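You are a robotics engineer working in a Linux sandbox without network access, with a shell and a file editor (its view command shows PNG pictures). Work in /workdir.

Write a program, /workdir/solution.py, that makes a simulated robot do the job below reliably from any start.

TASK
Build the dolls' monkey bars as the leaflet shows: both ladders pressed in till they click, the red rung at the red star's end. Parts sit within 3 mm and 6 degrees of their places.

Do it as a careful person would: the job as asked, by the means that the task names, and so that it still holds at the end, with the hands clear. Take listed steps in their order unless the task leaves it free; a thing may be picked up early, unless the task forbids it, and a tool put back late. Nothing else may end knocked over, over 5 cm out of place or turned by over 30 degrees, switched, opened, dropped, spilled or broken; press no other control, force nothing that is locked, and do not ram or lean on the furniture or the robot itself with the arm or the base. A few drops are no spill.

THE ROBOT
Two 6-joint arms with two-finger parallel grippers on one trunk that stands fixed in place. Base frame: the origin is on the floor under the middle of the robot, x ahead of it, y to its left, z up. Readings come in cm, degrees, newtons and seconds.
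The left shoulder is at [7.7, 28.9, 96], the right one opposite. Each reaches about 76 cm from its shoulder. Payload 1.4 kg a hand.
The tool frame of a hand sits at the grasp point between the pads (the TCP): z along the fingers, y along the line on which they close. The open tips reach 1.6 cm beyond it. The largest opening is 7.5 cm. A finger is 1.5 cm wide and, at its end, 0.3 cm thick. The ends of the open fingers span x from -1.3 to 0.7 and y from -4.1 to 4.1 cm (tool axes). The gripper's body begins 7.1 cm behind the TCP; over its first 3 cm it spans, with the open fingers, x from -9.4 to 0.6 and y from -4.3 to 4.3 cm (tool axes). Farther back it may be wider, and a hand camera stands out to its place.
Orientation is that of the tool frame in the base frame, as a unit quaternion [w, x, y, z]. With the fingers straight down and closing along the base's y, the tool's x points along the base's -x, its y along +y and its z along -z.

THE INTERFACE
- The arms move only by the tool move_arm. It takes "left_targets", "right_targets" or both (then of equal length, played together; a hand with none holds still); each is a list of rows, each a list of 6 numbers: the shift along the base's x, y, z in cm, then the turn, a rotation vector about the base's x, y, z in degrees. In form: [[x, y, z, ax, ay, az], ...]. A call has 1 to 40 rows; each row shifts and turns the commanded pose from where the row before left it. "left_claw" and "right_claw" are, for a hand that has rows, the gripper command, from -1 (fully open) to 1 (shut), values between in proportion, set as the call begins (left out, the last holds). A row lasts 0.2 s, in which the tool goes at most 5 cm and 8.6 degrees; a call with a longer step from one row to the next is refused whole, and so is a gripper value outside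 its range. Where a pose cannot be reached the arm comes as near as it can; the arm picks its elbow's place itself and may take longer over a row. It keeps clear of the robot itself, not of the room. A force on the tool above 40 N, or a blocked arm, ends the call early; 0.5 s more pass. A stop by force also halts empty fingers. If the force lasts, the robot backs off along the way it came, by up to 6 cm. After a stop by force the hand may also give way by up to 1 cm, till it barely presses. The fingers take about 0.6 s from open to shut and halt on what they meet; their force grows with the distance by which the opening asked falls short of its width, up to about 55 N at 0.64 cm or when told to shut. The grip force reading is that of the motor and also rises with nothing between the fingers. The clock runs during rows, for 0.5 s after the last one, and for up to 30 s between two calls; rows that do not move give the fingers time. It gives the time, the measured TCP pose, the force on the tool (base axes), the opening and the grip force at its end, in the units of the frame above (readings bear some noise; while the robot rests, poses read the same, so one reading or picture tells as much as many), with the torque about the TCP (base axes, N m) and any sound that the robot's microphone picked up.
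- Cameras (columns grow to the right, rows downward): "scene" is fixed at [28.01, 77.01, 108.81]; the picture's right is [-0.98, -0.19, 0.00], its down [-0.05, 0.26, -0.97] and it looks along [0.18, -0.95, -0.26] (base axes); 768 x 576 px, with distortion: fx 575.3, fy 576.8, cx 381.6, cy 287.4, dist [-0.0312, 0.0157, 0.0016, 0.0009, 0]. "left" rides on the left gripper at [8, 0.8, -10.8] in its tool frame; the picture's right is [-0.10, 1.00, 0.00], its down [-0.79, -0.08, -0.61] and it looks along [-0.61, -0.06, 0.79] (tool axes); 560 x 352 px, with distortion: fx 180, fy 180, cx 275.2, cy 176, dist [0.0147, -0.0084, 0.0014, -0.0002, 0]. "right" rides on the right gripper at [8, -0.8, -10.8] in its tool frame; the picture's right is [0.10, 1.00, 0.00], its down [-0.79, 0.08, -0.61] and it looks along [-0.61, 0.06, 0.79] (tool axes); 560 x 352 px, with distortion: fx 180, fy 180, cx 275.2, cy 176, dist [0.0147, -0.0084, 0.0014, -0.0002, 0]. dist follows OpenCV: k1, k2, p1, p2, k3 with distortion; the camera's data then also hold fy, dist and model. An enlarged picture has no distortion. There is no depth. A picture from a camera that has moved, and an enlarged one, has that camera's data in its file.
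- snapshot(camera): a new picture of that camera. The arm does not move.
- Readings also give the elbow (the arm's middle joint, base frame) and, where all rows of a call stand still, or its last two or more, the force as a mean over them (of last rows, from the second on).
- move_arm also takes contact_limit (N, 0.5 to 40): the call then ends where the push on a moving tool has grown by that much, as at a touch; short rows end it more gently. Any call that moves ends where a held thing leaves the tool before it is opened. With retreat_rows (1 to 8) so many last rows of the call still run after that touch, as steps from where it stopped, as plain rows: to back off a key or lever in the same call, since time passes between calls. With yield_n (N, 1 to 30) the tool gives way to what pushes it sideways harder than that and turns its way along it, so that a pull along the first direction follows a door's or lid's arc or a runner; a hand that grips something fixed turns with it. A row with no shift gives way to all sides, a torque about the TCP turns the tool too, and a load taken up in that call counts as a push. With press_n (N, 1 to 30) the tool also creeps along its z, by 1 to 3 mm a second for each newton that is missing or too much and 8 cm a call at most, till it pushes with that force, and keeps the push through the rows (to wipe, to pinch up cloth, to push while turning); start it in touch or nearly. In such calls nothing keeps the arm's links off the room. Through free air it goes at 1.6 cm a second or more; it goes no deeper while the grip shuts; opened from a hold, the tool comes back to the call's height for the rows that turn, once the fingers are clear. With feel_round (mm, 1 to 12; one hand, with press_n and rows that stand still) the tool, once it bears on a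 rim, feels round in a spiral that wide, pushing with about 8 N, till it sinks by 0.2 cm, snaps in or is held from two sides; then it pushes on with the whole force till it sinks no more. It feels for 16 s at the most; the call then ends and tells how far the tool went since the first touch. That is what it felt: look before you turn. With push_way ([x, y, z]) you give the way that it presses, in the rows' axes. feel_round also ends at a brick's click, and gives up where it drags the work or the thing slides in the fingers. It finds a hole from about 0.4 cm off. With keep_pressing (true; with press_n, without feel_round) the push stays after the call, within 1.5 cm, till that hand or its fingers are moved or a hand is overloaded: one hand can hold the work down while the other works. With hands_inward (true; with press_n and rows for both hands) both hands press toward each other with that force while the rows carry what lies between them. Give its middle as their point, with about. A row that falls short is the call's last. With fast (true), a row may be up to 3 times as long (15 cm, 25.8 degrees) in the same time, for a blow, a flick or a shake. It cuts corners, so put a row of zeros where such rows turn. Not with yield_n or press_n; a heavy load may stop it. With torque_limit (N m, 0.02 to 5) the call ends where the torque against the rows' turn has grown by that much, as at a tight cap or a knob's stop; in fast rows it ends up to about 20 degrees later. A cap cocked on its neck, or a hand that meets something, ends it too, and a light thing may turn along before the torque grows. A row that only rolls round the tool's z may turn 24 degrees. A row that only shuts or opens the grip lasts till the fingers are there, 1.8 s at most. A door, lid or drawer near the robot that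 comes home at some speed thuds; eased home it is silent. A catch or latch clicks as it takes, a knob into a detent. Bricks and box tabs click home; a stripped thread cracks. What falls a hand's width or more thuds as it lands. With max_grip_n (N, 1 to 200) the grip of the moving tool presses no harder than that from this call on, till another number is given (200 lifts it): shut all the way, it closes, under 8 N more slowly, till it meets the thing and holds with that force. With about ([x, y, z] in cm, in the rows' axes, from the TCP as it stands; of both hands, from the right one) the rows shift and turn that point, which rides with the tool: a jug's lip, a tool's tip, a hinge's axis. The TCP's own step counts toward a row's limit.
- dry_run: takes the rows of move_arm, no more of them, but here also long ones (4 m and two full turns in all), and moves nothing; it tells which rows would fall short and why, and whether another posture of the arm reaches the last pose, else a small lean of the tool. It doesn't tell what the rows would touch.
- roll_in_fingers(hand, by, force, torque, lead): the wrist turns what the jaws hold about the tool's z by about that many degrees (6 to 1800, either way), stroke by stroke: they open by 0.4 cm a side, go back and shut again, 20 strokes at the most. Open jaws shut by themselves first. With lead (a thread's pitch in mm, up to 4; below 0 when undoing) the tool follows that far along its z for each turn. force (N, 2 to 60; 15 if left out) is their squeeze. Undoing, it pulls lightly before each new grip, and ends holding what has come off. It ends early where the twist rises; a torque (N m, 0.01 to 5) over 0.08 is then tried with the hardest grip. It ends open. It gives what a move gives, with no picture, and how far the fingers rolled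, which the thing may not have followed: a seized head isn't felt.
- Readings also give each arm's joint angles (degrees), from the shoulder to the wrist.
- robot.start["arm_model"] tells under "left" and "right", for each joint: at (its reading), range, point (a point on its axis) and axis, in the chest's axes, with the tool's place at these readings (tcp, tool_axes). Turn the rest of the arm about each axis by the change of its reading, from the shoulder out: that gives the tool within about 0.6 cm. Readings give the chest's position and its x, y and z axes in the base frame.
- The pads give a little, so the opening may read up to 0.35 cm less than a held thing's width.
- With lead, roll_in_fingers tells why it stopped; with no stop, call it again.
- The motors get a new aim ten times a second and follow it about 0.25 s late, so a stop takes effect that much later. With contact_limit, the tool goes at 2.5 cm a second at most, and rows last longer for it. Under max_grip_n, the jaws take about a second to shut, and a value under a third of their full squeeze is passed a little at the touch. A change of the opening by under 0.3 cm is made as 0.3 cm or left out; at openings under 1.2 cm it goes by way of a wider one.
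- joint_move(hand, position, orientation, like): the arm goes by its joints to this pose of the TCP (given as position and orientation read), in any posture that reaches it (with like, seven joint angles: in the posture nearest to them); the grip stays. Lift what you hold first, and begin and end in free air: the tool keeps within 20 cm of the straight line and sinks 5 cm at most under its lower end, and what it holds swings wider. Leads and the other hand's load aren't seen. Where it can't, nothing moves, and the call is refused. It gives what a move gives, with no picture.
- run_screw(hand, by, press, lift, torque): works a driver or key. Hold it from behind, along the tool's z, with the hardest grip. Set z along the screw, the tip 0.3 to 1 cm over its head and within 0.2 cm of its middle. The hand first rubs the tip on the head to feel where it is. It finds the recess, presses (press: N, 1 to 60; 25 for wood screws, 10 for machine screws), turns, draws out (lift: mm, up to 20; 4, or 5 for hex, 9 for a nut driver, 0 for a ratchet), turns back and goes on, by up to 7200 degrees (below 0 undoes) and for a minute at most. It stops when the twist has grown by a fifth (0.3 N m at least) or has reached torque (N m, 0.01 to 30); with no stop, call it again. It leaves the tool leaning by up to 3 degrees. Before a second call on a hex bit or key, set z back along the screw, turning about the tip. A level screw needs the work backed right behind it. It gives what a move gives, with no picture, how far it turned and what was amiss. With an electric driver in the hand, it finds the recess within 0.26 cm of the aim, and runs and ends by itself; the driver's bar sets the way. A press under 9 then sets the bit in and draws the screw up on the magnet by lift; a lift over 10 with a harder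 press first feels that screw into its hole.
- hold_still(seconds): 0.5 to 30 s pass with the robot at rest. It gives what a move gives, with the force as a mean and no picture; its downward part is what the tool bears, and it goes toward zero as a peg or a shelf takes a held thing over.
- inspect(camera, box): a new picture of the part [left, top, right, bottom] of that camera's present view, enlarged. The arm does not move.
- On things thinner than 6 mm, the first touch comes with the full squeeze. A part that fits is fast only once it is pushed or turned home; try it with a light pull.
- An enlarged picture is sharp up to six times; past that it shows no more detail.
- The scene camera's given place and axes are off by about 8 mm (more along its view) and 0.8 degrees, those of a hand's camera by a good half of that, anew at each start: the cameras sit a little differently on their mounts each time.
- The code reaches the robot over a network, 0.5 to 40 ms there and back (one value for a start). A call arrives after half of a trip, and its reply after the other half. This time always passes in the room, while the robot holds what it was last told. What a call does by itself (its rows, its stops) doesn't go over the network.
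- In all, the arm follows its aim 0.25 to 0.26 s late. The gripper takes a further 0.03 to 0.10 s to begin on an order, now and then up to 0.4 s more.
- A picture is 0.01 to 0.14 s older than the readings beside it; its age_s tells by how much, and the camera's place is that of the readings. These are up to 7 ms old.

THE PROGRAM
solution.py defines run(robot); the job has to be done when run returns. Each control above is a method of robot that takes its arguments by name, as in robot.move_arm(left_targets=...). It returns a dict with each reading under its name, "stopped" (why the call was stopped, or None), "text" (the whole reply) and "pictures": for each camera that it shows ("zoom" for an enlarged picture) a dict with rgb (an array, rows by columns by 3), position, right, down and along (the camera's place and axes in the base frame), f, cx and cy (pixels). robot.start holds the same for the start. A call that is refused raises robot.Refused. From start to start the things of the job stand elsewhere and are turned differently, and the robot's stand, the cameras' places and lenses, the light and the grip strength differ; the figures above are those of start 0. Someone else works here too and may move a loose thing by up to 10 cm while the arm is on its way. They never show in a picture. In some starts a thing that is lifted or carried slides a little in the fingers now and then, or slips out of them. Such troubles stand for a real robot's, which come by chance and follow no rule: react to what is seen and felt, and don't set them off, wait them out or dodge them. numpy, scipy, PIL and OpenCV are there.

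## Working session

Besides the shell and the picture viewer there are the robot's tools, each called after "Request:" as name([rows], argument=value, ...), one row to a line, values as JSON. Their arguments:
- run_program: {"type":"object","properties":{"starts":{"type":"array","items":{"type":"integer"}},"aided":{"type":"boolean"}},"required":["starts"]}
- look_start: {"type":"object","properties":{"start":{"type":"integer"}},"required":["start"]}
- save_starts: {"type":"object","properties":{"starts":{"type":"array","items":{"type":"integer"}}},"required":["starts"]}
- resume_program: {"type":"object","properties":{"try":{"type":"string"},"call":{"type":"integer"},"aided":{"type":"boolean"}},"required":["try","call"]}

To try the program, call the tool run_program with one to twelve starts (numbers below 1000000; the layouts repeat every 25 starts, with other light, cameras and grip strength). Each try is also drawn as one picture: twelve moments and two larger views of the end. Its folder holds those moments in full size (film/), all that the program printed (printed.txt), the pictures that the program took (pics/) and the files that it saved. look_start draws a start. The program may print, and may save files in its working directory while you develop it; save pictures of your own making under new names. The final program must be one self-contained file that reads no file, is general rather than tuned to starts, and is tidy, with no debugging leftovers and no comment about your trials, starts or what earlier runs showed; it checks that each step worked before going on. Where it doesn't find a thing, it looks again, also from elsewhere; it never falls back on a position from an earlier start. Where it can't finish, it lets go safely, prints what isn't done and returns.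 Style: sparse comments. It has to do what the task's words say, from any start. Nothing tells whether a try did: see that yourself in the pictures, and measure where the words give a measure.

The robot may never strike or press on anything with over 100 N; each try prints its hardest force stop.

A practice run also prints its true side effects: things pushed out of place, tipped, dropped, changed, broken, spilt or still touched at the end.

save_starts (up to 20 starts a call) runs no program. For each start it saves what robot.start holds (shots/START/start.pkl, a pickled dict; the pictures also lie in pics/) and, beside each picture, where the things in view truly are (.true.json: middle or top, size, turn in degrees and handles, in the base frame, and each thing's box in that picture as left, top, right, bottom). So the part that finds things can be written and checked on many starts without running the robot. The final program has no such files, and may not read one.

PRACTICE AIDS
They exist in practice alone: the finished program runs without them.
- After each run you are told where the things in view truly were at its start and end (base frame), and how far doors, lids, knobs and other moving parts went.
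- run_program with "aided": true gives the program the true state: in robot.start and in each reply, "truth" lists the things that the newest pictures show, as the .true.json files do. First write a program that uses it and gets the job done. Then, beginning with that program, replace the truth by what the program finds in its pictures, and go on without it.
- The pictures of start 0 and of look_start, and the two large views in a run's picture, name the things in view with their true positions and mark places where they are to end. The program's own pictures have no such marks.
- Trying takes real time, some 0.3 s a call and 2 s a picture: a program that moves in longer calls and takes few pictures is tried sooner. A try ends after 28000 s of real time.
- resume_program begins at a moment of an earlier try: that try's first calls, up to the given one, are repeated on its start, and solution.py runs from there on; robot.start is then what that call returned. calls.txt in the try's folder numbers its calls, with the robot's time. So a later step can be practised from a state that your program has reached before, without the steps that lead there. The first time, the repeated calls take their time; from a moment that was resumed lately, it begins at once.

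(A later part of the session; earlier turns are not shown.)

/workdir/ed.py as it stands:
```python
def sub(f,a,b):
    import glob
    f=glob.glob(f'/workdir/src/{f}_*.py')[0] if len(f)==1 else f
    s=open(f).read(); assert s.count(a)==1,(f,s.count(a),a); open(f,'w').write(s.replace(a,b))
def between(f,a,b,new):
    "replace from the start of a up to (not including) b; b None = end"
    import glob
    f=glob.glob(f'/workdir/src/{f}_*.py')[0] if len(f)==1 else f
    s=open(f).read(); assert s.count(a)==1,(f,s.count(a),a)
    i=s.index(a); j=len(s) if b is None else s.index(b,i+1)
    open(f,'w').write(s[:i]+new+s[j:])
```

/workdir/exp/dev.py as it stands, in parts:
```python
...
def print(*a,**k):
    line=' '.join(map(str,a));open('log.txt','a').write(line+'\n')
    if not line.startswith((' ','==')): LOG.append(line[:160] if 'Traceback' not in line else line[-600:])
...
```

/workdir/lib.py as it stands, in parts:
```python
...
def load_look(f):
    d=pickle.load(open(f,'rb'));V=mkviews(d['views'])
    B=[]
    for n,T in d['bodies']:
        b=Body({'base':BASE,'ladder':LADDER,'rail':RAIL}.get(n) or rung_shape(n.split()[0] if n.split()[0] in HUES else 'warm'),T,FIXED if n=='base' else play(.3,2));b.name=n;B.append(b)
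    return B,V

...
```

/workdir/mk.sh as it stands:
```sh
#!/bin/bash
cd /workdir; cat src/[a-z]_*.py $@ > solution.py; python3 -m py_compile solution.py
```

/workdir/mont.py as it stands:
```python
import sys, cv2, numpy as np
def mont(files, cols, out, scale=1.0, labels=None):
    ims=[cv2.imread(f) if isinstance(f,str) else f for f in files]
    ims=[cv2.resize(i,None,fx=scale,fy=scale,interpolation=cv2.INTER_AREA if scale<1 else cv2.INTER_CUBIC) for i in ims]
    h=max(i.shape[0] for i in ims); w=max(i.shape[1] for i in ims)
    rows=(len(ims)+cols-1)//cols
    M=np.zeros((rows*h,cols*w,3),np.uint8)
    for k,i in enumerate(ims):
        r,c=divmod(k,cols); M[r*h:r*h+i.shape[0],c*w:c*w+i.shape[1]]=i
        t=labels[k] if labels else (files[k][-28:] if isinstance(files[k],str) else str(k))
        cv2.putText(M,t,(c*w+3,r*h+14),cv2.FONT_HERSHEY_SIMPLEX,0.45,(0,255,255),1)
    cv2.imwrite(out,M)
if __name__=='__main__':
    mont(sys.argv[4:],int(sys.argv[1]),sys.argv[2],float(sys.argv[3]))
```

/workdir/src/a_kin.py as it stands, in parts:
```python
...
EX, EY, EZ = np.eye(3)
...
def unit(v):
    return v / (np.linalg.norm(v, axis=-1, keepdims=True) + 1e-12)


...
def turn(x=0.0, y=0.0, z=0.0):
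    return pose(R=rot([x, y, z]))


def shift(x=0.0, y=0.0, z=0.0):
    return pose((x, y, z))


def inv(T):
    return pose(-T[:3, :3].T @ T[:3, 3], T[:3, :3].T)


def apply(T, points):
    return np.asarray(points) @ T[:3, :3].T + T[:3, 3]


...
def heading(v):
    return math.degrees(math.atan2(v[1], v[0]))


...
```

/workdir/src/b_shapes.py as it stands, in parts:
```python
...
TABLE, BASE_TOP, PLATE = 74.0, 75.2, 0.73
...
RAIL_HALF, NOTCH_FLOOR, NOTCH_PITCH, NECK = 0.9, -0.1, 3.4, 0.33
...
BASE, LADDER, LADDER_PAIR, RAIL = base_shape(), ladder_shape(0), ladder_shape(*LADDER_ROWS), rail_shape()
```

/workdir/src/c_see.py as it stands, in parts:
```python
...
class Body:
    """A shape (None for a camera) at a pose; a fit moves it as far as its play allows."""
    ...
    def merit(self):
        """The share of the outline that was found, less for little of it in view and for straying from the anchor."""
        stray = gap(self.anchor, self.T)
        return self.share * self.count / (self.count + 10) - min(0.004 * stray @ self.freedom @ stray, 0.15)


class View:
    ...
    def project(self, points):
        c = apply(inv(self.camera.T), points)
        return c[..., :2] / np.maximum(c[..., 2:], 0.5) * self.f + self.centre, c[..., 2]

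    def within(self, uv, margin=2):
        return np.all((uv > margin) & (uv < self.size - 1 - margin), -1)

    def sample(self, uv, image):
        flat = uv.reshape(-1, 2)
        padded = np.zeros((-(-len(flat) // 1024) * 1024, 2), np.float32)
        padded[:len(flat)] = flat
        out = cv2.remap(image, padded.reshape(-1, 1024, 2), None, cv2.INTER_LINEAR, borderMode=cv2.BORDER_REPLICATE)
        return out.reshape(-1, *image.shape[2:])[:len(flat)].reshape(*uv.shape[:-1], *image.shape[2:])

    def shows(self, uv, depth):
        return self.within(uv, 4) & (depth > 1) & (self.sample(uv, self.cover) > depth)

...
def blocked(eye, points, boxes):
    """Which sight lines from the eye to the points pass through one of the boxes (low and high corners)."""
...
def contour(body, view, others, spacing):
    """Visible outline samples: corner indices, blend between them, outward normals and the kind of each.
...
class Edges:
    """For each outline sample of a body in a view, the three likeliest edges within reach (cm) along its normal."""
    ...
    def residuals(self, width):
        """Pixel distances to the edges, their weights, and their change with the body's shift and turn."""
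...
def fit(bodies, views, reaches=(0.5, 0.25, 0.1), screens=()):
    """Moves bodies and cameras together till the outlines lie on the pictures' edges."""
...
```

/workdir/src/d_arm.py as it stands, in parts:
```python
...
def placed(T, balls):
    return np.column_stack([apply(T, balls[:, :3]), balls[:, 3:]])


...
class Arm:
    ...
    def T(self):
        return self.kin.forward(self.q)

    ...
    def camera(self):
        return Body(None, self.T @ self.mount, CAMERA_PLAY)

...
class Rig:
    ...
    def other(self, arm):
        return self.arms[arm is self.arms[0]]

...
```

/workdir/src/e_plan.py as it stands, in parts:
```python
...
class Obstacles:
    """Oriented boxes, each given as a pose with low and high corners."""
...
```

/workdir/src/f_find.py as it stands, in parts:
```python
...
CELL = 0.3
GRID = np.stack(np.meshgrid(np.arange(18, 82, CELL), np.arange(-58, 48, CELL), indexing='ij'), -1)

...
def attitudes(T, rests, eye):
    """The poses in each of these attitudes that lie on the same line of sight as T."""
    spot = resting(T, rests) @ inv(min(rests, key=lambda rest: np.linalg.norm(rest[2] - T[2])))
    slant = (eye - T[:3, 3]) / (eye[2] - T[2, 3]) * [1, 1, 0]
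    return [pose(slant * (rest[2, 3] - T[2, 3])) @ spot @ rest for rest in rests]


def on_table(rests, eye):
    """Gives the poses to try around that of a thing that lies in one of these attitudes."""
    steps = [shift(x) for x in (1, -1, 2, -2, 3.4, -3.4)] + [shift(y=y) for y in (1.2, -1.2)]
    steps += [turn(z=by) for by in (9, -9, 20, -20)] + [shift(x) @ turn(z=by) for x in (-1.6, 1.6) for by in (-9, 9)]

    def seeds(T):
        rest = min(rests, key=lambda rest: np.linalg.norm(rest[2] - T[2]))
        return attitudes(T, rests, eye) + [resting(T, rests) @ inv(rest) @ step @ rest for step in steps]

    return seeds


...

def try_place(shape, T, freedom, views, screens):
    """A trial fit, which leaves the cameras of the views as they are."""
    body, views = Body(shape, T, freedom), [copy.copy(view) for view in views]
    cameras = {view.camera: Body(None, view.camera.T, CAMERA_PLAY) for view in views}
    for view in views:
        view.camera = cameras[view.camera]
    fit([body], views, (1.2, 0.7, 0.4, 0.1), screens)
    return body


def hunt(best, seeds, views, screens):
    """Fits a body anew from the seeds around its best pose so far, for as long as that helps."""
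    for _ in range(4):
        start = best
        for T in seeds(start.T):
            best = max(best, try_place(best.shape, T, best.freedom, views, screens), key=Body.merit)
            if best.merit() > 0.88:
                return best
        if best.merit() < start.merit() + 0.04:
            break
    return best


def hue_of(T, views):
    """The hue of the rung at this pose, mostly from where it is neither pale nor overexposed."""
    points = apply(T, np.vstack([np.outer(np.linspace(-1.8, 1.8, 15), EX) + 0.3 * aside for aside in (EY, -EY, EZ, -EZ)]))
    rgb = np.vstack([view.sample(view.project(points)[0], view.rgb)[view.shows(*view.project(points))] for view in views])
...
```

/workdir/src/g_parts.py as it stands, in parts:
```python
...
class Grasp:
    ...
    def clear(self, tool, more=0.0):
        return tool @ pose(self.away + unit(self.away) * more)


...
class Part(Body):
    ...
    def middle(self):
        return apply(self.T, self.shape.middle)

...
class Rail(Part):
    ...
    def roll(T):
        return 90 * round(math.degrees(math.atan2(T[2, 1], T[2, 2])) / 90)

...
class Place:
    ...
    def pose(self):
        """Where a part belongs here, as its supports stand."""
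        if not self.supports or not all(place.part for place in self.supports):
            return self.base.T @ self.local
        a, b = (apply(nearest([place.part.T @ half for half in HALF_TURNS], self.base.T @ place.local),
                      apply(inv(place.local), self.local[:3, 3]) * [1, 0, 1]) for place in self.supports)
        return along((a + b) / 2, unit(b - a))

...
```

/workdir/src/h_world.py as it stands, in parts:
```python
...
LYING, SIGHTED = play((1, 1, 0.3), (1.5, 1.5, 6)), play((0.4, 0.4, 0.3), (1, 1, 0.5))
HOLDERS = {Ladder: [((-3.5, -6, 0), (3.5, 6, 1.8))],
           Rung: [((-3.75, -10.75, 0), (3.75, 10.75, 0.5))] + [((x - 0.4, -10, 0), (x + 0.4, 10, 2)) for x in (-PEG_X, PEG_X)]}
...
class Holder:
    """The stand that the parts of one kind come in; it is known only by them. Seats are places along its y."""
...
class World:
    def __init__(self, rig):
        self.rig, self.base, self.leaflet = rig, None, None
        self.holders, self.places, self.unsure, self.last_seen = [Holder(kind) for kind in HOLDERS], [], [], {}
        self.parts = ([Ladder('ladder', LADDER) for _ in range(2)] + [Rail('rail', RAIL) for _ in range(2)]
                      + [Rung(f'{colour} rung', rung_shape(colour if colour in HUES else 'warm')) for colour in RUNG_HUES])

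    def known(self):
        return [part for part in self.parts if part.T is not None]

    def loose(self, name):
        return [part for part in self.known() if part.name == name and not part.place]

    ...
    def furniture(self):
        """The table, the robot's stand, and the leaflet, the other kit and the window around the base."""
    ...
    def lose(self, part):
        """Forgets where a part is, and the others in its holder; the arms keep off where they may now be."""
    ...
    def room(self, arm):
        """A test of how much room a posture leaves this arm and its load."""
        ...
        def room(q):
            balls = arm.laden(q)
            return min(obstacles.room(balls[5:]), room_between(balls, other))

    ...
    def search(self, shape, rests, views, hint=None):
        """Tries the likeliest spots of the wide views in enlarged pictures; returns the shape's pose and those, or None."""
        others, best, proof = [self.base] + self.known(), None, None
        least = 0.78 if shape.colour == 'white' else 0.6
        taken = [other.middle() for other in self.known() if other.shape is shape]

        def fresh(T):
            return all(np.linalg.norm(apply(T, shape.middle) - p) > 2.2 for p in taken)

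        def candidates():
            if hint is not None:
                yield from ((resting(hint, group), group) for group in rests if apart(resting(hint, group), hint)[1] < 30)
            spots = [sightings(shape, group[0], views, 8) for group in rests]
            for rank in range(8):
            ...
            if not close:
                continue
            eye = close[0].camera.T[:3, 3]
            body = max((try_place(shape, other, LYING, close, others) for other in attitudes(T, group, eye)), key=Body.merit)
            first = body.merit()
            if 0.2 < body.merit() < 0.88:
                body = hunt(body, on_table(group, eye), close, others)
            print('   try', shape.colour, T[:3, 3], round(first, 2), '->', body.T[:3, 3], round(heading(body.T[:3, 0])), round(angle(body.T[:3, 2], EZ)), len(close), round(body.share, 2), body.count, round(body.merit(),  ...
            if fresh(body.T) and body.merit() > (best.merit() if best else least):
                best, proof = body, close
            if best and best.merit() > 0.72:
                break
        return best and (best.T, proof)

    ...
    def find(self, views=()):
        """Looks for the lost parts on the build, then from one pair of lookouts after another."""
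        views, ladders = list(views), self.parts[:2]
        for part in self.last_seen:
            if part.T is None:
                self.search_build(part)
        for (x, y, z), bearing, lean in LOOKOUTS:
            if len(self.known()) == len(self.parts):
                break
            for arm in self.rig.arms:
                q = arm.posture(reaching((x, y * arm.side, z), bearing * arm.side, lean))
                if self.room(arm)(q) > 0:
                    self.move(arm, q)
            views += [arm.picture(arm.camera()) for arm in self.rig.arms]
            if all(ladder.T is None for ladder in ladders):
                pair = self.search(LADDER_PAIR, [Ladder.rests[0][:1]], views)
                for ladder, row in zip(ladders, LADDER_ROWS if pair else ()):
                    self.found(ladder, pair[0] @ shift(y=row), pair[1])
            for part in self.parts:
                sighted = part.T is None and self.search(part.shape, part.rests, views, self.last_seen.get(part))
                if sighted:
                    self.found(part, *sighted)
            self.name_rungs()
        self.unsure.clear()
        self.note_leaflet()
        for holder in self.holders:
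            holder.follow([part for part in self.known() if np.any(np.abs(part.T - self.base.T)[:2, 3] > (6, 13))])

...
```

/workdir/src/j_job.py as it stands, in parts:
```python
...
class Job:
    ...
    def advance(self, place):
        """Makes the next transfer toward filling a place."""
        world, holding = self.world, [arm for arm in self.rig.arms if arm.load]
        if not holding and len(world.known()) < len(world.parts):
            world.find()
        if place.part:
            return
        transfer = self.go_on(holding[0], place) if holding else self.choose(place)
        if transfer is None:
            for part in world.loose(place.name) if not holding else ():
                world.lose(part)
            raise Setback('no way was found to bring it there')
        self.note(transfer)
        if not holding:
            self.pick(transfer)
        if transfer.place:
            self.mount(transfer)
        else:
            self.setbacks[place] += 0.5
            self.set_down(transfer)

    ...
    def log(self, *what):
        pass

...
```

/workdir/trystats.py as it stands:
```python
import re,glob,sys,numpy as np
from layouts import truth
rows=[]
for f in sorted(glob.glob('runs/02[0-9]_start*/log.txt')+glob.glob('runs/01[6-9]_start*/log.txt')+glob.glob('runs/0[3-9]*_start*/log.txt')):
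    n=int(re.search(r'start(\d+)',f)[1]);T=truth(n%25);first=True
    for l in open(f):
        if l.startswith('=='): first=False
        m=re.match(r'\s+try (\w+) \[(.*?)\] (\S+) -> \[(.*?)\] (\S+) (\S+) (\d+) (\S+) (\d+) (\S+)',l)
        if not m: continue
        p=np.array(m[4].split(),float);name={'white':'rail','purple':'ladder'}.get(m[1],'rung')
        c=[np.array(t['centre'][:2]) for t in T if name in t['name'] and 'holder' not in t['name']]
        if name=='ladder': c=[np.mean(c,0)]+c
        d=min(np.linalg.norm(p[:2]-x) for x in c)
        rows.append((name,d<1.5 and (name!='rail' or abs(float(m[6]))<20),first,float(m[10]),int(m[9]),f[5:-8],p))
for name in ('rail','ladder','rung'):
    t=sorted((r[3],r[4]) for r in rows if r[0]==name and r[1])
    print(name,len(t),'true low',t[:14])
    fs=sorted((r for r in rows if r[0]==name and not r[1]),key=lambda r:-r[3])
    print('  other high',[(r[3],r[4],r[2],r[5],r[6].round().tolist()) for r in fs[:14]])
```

View /workdir/v/a.png

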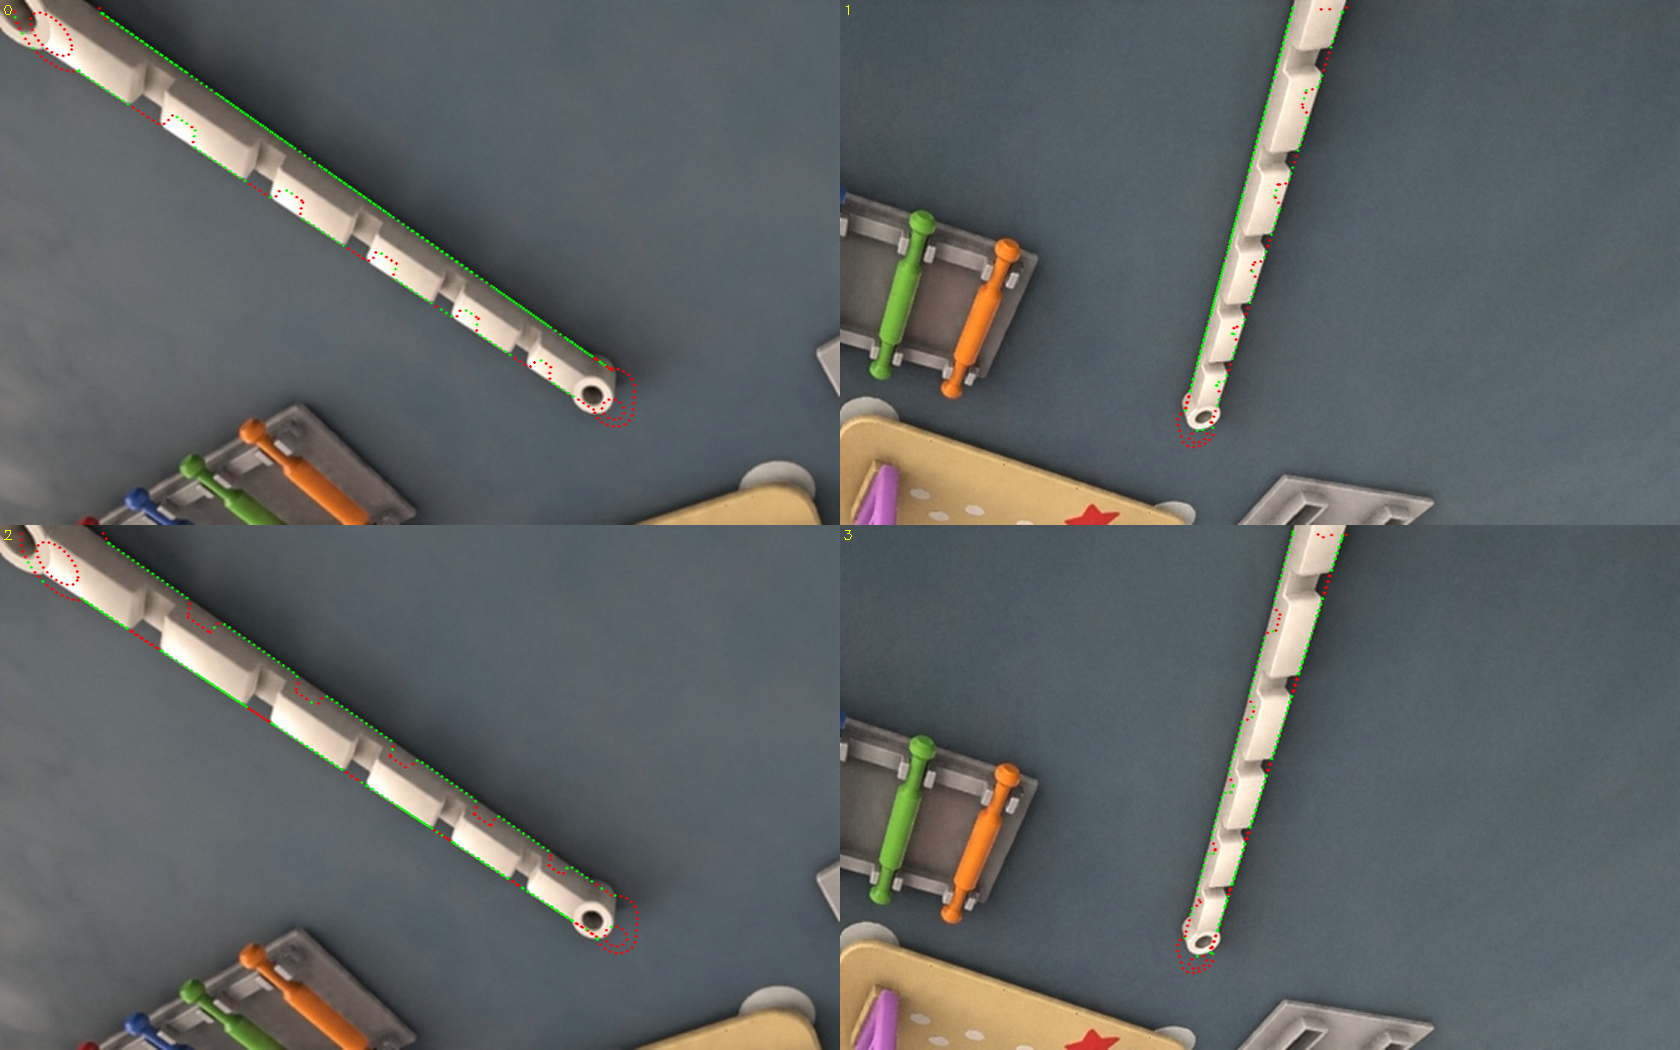

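```bash
cd /workdir && cat > t_notch.py <<'E'
from lib import *
import re
def ripple(T,views,others,off=0):
    out=[]
    for view in views:
        eye=view.camera.T[:3,3]
        for k in range(-2,3):
            points=T[:3,3]+np.outer(k*NOTCH_PITCH+off+np.linspace(-.7,.7,15),T[:3,0])+RAIL_HALF*EZ
            uv,depth=view.project(points)
            if view.shows(uv,depth).all() and not any(blocked(apply(inv(o.T),eye),apply(inv(o.T),points),o.shape.boxes).any() for o in others):
                light=view.sample(uv,view.rgb).sum(-1);out.append(np.ptp(light)/light.max())
    return np.median(out) if out else np.nan,len(out)
R=[]
for run in sorted(glob.glob('runs/02[3-9]_start*')):
    for f in sorted(glob.glob(run+'/search*.pkl')):
        d=pickle.load(open(f,'rb'))
        if d['colour']!='white' or d['T'] is None: continue
        B,V=load_look(f);T=d['T']
        V=[v for v in V if v.within(v.project(T[:3,3])[0],60)][-2:]
        if not V: continue
        b=Body(RAIL,T,LYING);fit([b],V,(.5,.2,.1),B)
        if b.share<.75 or b.count<150: continue
        R.append(('s',f,Rail.roll(b.T),*ripple(b.T,V,B),ripple(b.T,V,B,1.7)[0]))
    for l in open(run+'/log.txt'):
        m=re.match(r'\s+(\d+) sight rail s(\S+)/',l)
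        if m and float(m[2])>.7:
            f=f'{run}/look{int(m[1]):03d}.pkl';d=pickle.load(open(f,'rb'))
            if d['part'] is None: continue
            B,V=load_look(f);b=B.pop(d['part'])
            R.append(('l',f,Rail.roll(b.T),*ripple(b.T,V,B),ripple(b.T,V,B,1.7)[0]))
for k in 'sl':
    r=[x for x in R if x[0]==k and x[4]]
    print(k,len(r),'none',sum(x[0]==k and not x[4] for x in R))
    for x in sorted(r,key=lambda x:x[3])[:8]: print('  ',x[1][5:],x[2],round(x[3],3),x[4],round(x[5],3))
    print('  plain high',np.sort([x[5] for x in r if x[5]==x[5]])[-10:].round(3).tolist(),np.nanmedian([x[5] for x in r]),np.median([x[3] for x in r]))
print([(x[1][5:],x[2],round(x[3],2)) for x in R if x[2]])
E
python3 t_notch.py
```

```text
s 102 none 0
   024_start10/search003.pkl 0 0.288 5 0.006
   025_start31/search003.pkl 0 0.314 8 0.155
   024_start10/search011.pkl 0 0.317 10 0.021
   029_start56/search003.pkl 0 0.327 8 0.124
   029_start63/search010.pkl 0 0.347 5 0.007
   028_start56/search003.pkl 0 0.363 8 0.123
   027_start52/search002.pkl 0 0.373 10 0.004
   025_start37/search004.pkl 0 0.398 10 0.01
  plain high [0.15299999713897705, 0.15299999713897705, 0.15399999916553497, 0.1550000011920929, 0.15800000727176666, 0.1589999943971634, 0.17000000178813934, 0.17499999701976776, 0.2150000035762787, 0.22200000286102295] 0.072272986 0.6381011
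l 279 none 0
   025_start30/look024.pkl -90 0.04 5 0.033
   025_start30/look017.pkl 0 0.05 5 0.027
   027_start52/look022.pkl 0 0.118 3 0.037
   025_start31/look027.pkl 0 0.134 5 0.127
   028_start58/look028.pkl 0 0.147 5 0.149
   023_start8/look025.pkl 0 0.152 4 0.111
   025_start27/look022.pkl 0 0.161 3 0.171
   023_start8/look026.pkl 0 0.161 5 0.125
  plain high [0.1860000044107437, 0.18799999356269836, 0.19699999690055847, 0.19900000095367432, 0.20399999618530273, 0.2070000022649765, 0.20800000429153442, 0.22599999606609344, 0.23600000143051147, 0.24400000274181366] 0.0853431 0.60341287
[('025_start30/look024.pkl', -90, np.float32(0.04)), ('027_start30/search009.pkl', -90, np.float32(0.64)), ('027_start30/look029.pkl', -90, np.float32(0.6)), ('027_start30/look030.pkl', -90, np.float32(0.62)), ('028_start56/search002.pkl', -180, np.float32(0.67)), ('028_start56/search009.pkl', 90, np.float32(0.66)), ('028_start56/look026.pkl', -180, np.float32(0.66)), ('028_start56/look027.pkl', -180, np.float32(0.45)), ('028_start56/look028.pkl', 180, np.float32(0.34)), ('028_start56/look031.pkl', 90, np.float32(0.6)), ('028_start56/look032.pkl', 90, np.float32(0.57)), ('029_start56/search002.pkl', -180, np.float32(0.67)), ('029_start56/look027.pkl', -180, np.float32(0.6)), ('029_start56/look028.pkl', 180, np.float32(0.46)), ('029_start56/look029.pkl', 180, np.float32(0.28))]
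```

```bash
cd /workdir && cat > e1.py <<'E'
from ed import *
sub('f',"np.arange(18, 82, CELL)","np.arange(18, 78, CELL)")
sub('f','''def try_place(shape, T, freedom, views, screens):''','''def notches_agree(T, views):
    """Whether light and dark alternate where a rail at this pose shows its notches, and not on its plain face."""
    votes = []
    for view, k in itertools.product(views, range(-2, 3)):
        eye = apply(inv(T), view.camera.T[:3, 3]) - k * NOTCH_PITCH * EX
        plain = unit(eye)[2] < -0.35
        line = np.outer(k * NOTCH_PITCH + np.linspace(-0.7, 0.7, 15), EX) + EZ * (-RAIL_HALF if plain else 0.75)
        uv, depth = view.project(apply(T, line))
        if view.shows(uv, depth).all():
            light = view.sample(uv, view.rgb).sum(-1)
            ripple = np.ptp(light) / light.max()
            votes.append(ripple < 0.22 if plain else ripple > 0.08)
    return 2 * sum(votes) >= len(votes)


def try_place(shape, T, freedom, views, screens):''')
sub('f','''    fit([body], views, (1.2, 0.7, 0.4, 0.1), screens)
    return body
''','''    fit([body], views, (1.2, 0.7, 0.4, 0.1), screens)
    if shape is RAIL and T[2, 3] < BASE_TOP + 2 and not notches_agree(body.T, views):
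        body.share *= 0.7
    return body


def slid(body, views, screens):
    """The two poses along a body's length at which its outline lies best on the pictures' edges."""
    def agreement(T):
        trial = Body(body.shape, T)
        outlines = [(view, contour(trial, view, screens, 6.0)) for view in views]
        found = [Edges(trial, view, samples, 0.25) for view, samples in outlines if len(samples) > 2]
        weights = np.concatenate([[]] + [edges.residuals(edges.reach)[1] for edges in found])
        return weights.sum() / (len(weights) + 10)

    poses = [body.T @ shift(x) for x in np.arange(-0.7, 0.7, 0.025) * body.shape.bounds[1, 0]]
    scores = np.array([agreement(T) for T in poses])
    peaks = np.flatnonzero(scores == ndimage.maximum_filter1d(scores, 5))
    return [poses[k] for k in sorted(peaks, key=lambda k: -scores[k])[:2]]
''')
sub('f','''        for T in seeds(start.T):
''','''        for T in slid(start, views, screens) + seeds(start.T):
''')
sub('f','''[shift(x) for x in (1, -1, 2, -2, 3.4, -3.4)]''','''[shift(x) for x in (1, -1, 2, -2, 3.4, -3.4)]''')
E
PYTHONPATH=. python3 e1.py; cat > t_r56.py <<'E'
from lib import *
g=Rail.rests[0]
def go(f,idx,T):
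    B,V=load_look(f);close=[V[i] for i in idx];eye=close[0].camera.T[:3,3]
    t=time.time()
    R=[try_place(RAIL,o,LYING,close,B) for o in attitudes(T,g,eye)];print([round(b.merit(),2) for b in R])
    b=max(R,key=Body.merit)
    if b.merit()<.88: b=hunt(b,on_table(g,eye),close,B)
    print(b.T[:3,3],round(heading(b.T[:3,0])),Rail.roll(b.T),round(b.share,2),b.count,round(b.merit(),2),time.time()-t)
go('runs/029_start56/search009.pkl',[0,1],shift(36.9,3.5)@turn(z=30)@g[0])
go('runs/029_start56/search009.pkl',[2,3],shift(42.6,6.8)@turn(z=30)@g[0])
go('runs/029_start56/search009.pkl',[5],shift(81.3,1.1)@turn(z=165)@g[0])
go('runs/029_start56/search002.pkl',[0],shift(27.6,10.4)@turn(z=85)@g[0])
E
python3 t_r56.py; python3 trystats.py | cut -c1-900
```

```text
[np.float64(0.24), np.float64(0.24), np.float64(0.24), np.float64(0.24)]
[32.59  1.14 74.99] 30 0 0.99 569 0.97 0.7761940956115723
[np.float64(0.24), np.float64(0.24), np.float64(0.24), np.float64(0.24)]
[32.59  1.18 75.01] 30 0 0.98 434 0.96 2.4055449962615967
[np.float64(0.04), np.float64(0.14), np.float64(0.72), np.float64(0.56)]
[80.67  0.63 74.87] 164 90 0.89 74 0.78 1.3607745170593262
[np.float64(0.89), np.float64(0.66), np.float64(0.35), np.float64(0.36)]
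[27.59  9.6  75.02] 86 0 0.92 337 0.89 0.08601593971252441
rail 139 true low [(0.03, 10), (0.14, 100), (0.82, 268), (0.83, 269), (0.84, 323), (0.86, 144), (0.88, 143), (0.89, 212), (0.89, 223), (0.89, 341), (0.9, 136), (0.9, 223), (0.9, 626), (0.91, 271)]
  other high [(0.98, 691, False, '027_start53', [33.0, 25.0, 75.0]), (0.97, 640, False, '025_start33', [43.0, 12.0, 75.0]), (0.96, 630, True, '019_start12', [40.0, -19.0, 75.0]), (0.95, 246, False, '024_start10', [29.0, -1.0, 75.0]), (0.95, 622, True, '025_start37', [40.0, -19.0, 75.0]), (0.95, 388, True, '029_start56', [28.0, 9.0, 75.0]), (0.94, 650, False, '027_start52', [47.0, 8.0, 75.0]), (0.93, 162, True, '023_start22', [64.0, 6.0, 75.0]), (0.93, 606, False, '027_start30', [44.0, 1.0, 75.0]), (0.93, 380, True, '028_start56', [28.0, 10.0, 75.0]), (0.93, 367, False, '028_start56', [34.0, -1.0, 75.0]), (0.92, 213, False, '019_start12', [32.0, 13.0, 75.0]), (0.92, 158, True, '020_start22', [63.0, 6.0, 75.0]), (0.91, 105, True, '020_start22', [41.0, 10.0, 75.0])]
ladder 136 true low [(0.01, 5), (0.01, 6), (0.01, 8), (0.02, 12), (0.03, 7), (0.04, 28), (0.04, 29), (0.04, 32), (0.05, 41), (0.05, 43), (0.06, 41), (0.07, 35), (0.08, 41), (0.12, 67)]
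  other high [(0.94, 436, False, '028_start53', [32.0, -23.0, 75.0]), (0.93, 735, True, '020_start22', [50.0, 21.0, 75.0]), (0.92, 913, True, '022_start24', [70.0, 24.0, 75.0]), (0.92, 731, True, '023_start22', [50.0, 21.0, 75.0]), (0.92, 927, True, '023_start24', [70.0, 24.0, 75.0]), (0.91, 407, True, '019_start12', [57.0, 27.0, 75.0]), (0.91, 907, True, '020_start24', [70.0, 24.0, 75.0]), (0.9, 784, True, '024_start11', [58.0, 31.0, 75.0]), (0.9, 786, True, '029_start61', [58.0, 31.0, 75.0]), (0.89, 912, True, '021_start24', [70.0, 24.0, 75.0]), (0.89, 780, True, '024_start13', [54.0, 28.0, 75.0]), (0.88, 136, True, '019_start4', [72.0, 29.0, 75.0]), (0.88, 434, True, '024_start18', [56.0, 31.0, 75.0]), (0.88, 776, True, '029_start63', [54.0, 28.0, 75.0])]
rung 321 true low [(0.07, 10), (0.15, 18), (0.47, 39), (0.47, 66), (0.47, 68), (0.58, 80), (0.58, 81), (0.59, 84), (0.61, 83), (0.62, 160), (0.63, 143), (0.64, 168), (0.64, 176), (0.65, 166)]
  other high [(0.93, 148, False, '027_start50', [62.0, -16.0, 75.0]), (0.93, 143, False, '027_start50', [62.0, -16.0, 75.0]), (0.92, 146, False, '027_start50', [62.0, -16.0, 75.0]), (0.92, 149, False, '027_start50', [62.0, -16.0, 75.0]), (0.91, 136, False, '027_start50', [62.0, -16.0, 75.0]), (0.91, 143, False, '027_start50', [62.0, -16.0, 75.0]), (0.91, 262, True, '028_start55', [48.0, -28.0, 76.0]), (0.9, 294, True, '020_start23', [42.0, -31.0, 76.0]), (0.9, 302, True, '021_start23', [39.0, -23.0, 76.0]), (0.9, 235, True, '023_start22', [52.0, -24.0, 76.0]), (0.9, 230, True, '025_start37', [52.0, -42.0, 76.0]), (0.9, 132, False, '027_start30', [65.0, -21.0, 75.0]), (0.9, 261, True, '029_start55', [48.0, -28.0, 76.0]), (0.89, 82, False, '020_start22', [58.0, -41.0, 76.0])]
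```

```bash
cd /workdir && cat > e2.py <<'E'
from ed import *
sub('h',"self.holders, self.places, self.unsure, self.last_seen = [Holder(kind) for kind in HOLDERS], [], [], {}",
"self.holders, self.places = [Holder(kind) for kind in HOLDERS], []\n        self.unsure, self.last_seen, self.passed_over = [], {}, []")
sub('h',"""        least = 0.78 if shape.colour == 'white' else 0.6
        taken = [other.middle() for other in self.known() if other.shape is shape]
""","""        least, fewest = (0.78, 100) if shape is RAIL else (0.6, 0)
        taken = self.passed_over + [other.middle() for other in self.known() if other.shape is shape]
""")
sub('h',"if fresh(body.T) and body.merit() > (best.merit() if best else least):","if fresh(body.T) and body.count > fewest and body.merit() > (best.merit() if best else least):")
sub('h',"        self.unsure.clear()\n","        self.unsure, self.passed_over = [], []\n")
sub('j',"""            for part in world.loose(place.name) if not holding else ():
                world.lose(part)
""","""            doubtful = [] if holding else world.loose(place.name)
            world.passed_over = [part.middle() for part in doubtful if int(self.setbacks[place]) % 2]
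            for part in doubtful:
                world.lose(part)
""")
E
PYTHONPATH=. python3 e2.py; grep -n "==\|set down\|search\|: " runs/028_start56/log.txt | sed -n 8,40p | cut -c1-200; cat > exp/shove.py <<'E'

# practice only: makes the belief about a holder wrong, as if it had been moved
_pick=Job.pick
def pick(self,t):
    if not hasattr(self,'rng'):
        self.rng=np.random.default_rng(int(abs(self.rig.robot.start['pictures']['left']['rgb'].astype(int).sum())))
        self.when={int(self.rng.integers(0,2)),int(self.rng.integers(4,9))}
    W=self.world;step=sum(p.part is not None for p in W.places)
    _pick(self,t)
_advance=Job.advance
def advance(self,place):
    if not hasattr(self,'rng'):
        self.rng=np.random.default_rng(int(abs(self.rig.robot.start['pictures']['left']['rgb'].astype(int).sum())))
        self.when={int(self.rng.integers(4,9))}|({int(self.rng.integers(0,2))} if self.rng.random()<.6 else set())
    W=self.world;step=sum(p.part is not None for p in W.places)
    if step in self.when:
        self.when.remove(step);h=W.holders[step>3]
        for _ in range(100):
            a=self.rng.uniform(0,6.28);r=self.rng.uniform(2,10 if step>3 else 6)
            M=pose(h.T[:3,3]+[r*np.cos(a),r*np.sin(a),0])@turn(z=self.rng.uniform(-20,20))@pose(-h.T[:3,3])
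            pts=np.vstack([placed(M@p.T,p.balls) for p in h.seats])
            if Obstacles(W.furniture()[1:]).room(pts)>2.5: break
        print('SHOVE',step,round(r,1),round(np.degrees(a)),round(heading(M[:3,0])))
        h.T=M@h.T
        for p in h.seats: p.T=M@p.T
    _advance(self,place)
Job.advance=advance
E
./mk.sh exp/dev.py exp/shove.py
```

```text
15:  search 7 green 4 [ 41.86 -13.65  75.69] hue 88
17:  search 8 blue 4 [ 42.24 -17.98  75.79] hue -140
19:== t97 c94 ladder right cost 0.2 [-0.8   0.    7.67] lean 62 w 1.2 spin 0 from [47.18 19.74 82.62] 
40:   !! 149 ['heard: snap']
42:== t167 c153 ladder right cost 0.7 [-0.8   0.   10.47] lean 77 w 1.2 spin 0 from [45.82 26.4  82.63] 
52:ladder: DROP
53:== t211 c189 ladder right cost 0.0 [-1.19 -0.01 10.09] lean 76 w 1.2 spin 0 from [55.54 10.02 86.43] 
67:   !! 219 ['heard: snap']
69:== t246 c223 rail left cost 0.2 [1.7  0.74 1.48] lean 48 w 2.6 spin 0 from [67.01 28.02 74.92] 
86:== t300 c288 rail right cost 5.0 [-2.17 -0.   -1.15] lean 27 w 1.2 spin 0 from [27.53  9.5  75.08] ('stopover', array([33. ,  0. , 75.9]), 30)
93:  30 set down rail s0.99/231 d [] cams 0.99/231/0.1
95:  search 9 white 9 [33.5  -0.53 74.88]
96:== t337 c314 rail right cost 2.6 [5.1  1.05 0.  ] lean 1 w 1.8 spin 0 from [33.5  -0.53 74.88] 
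113:== t392 c369 red rung right cost 1.5 [-0.67  0.01  1.13] lean 42 w 1.2 spin 12 from [ 42.63 -22.26  75.79] 
130:== t440 c407 orange rung left cost 0.1 [-0.59  0.01  1.01] lean 36 w 1.2 spin 0 from [41.44 -9.28 75.83] 
147:== t478 c440 yellow rung right cost 0.2 [-0.67 -0.    0.95] lean 42 w 1.2 spin 0 from [ 43.02 -26.72  75.74] 
166:== t528 c485 green rung right cost 0.1 [-0.59 -0.    1.01] lean 36 w 1.2 spin 0 from [ 41.86 -13.65  75.69] 
182:== t560 c520 blue rung right cost 0.0 [-0.59 -0.    1.01] lean 36 w 1.2 spin 0 from [ 42.24 -17.98  75.79] 
```

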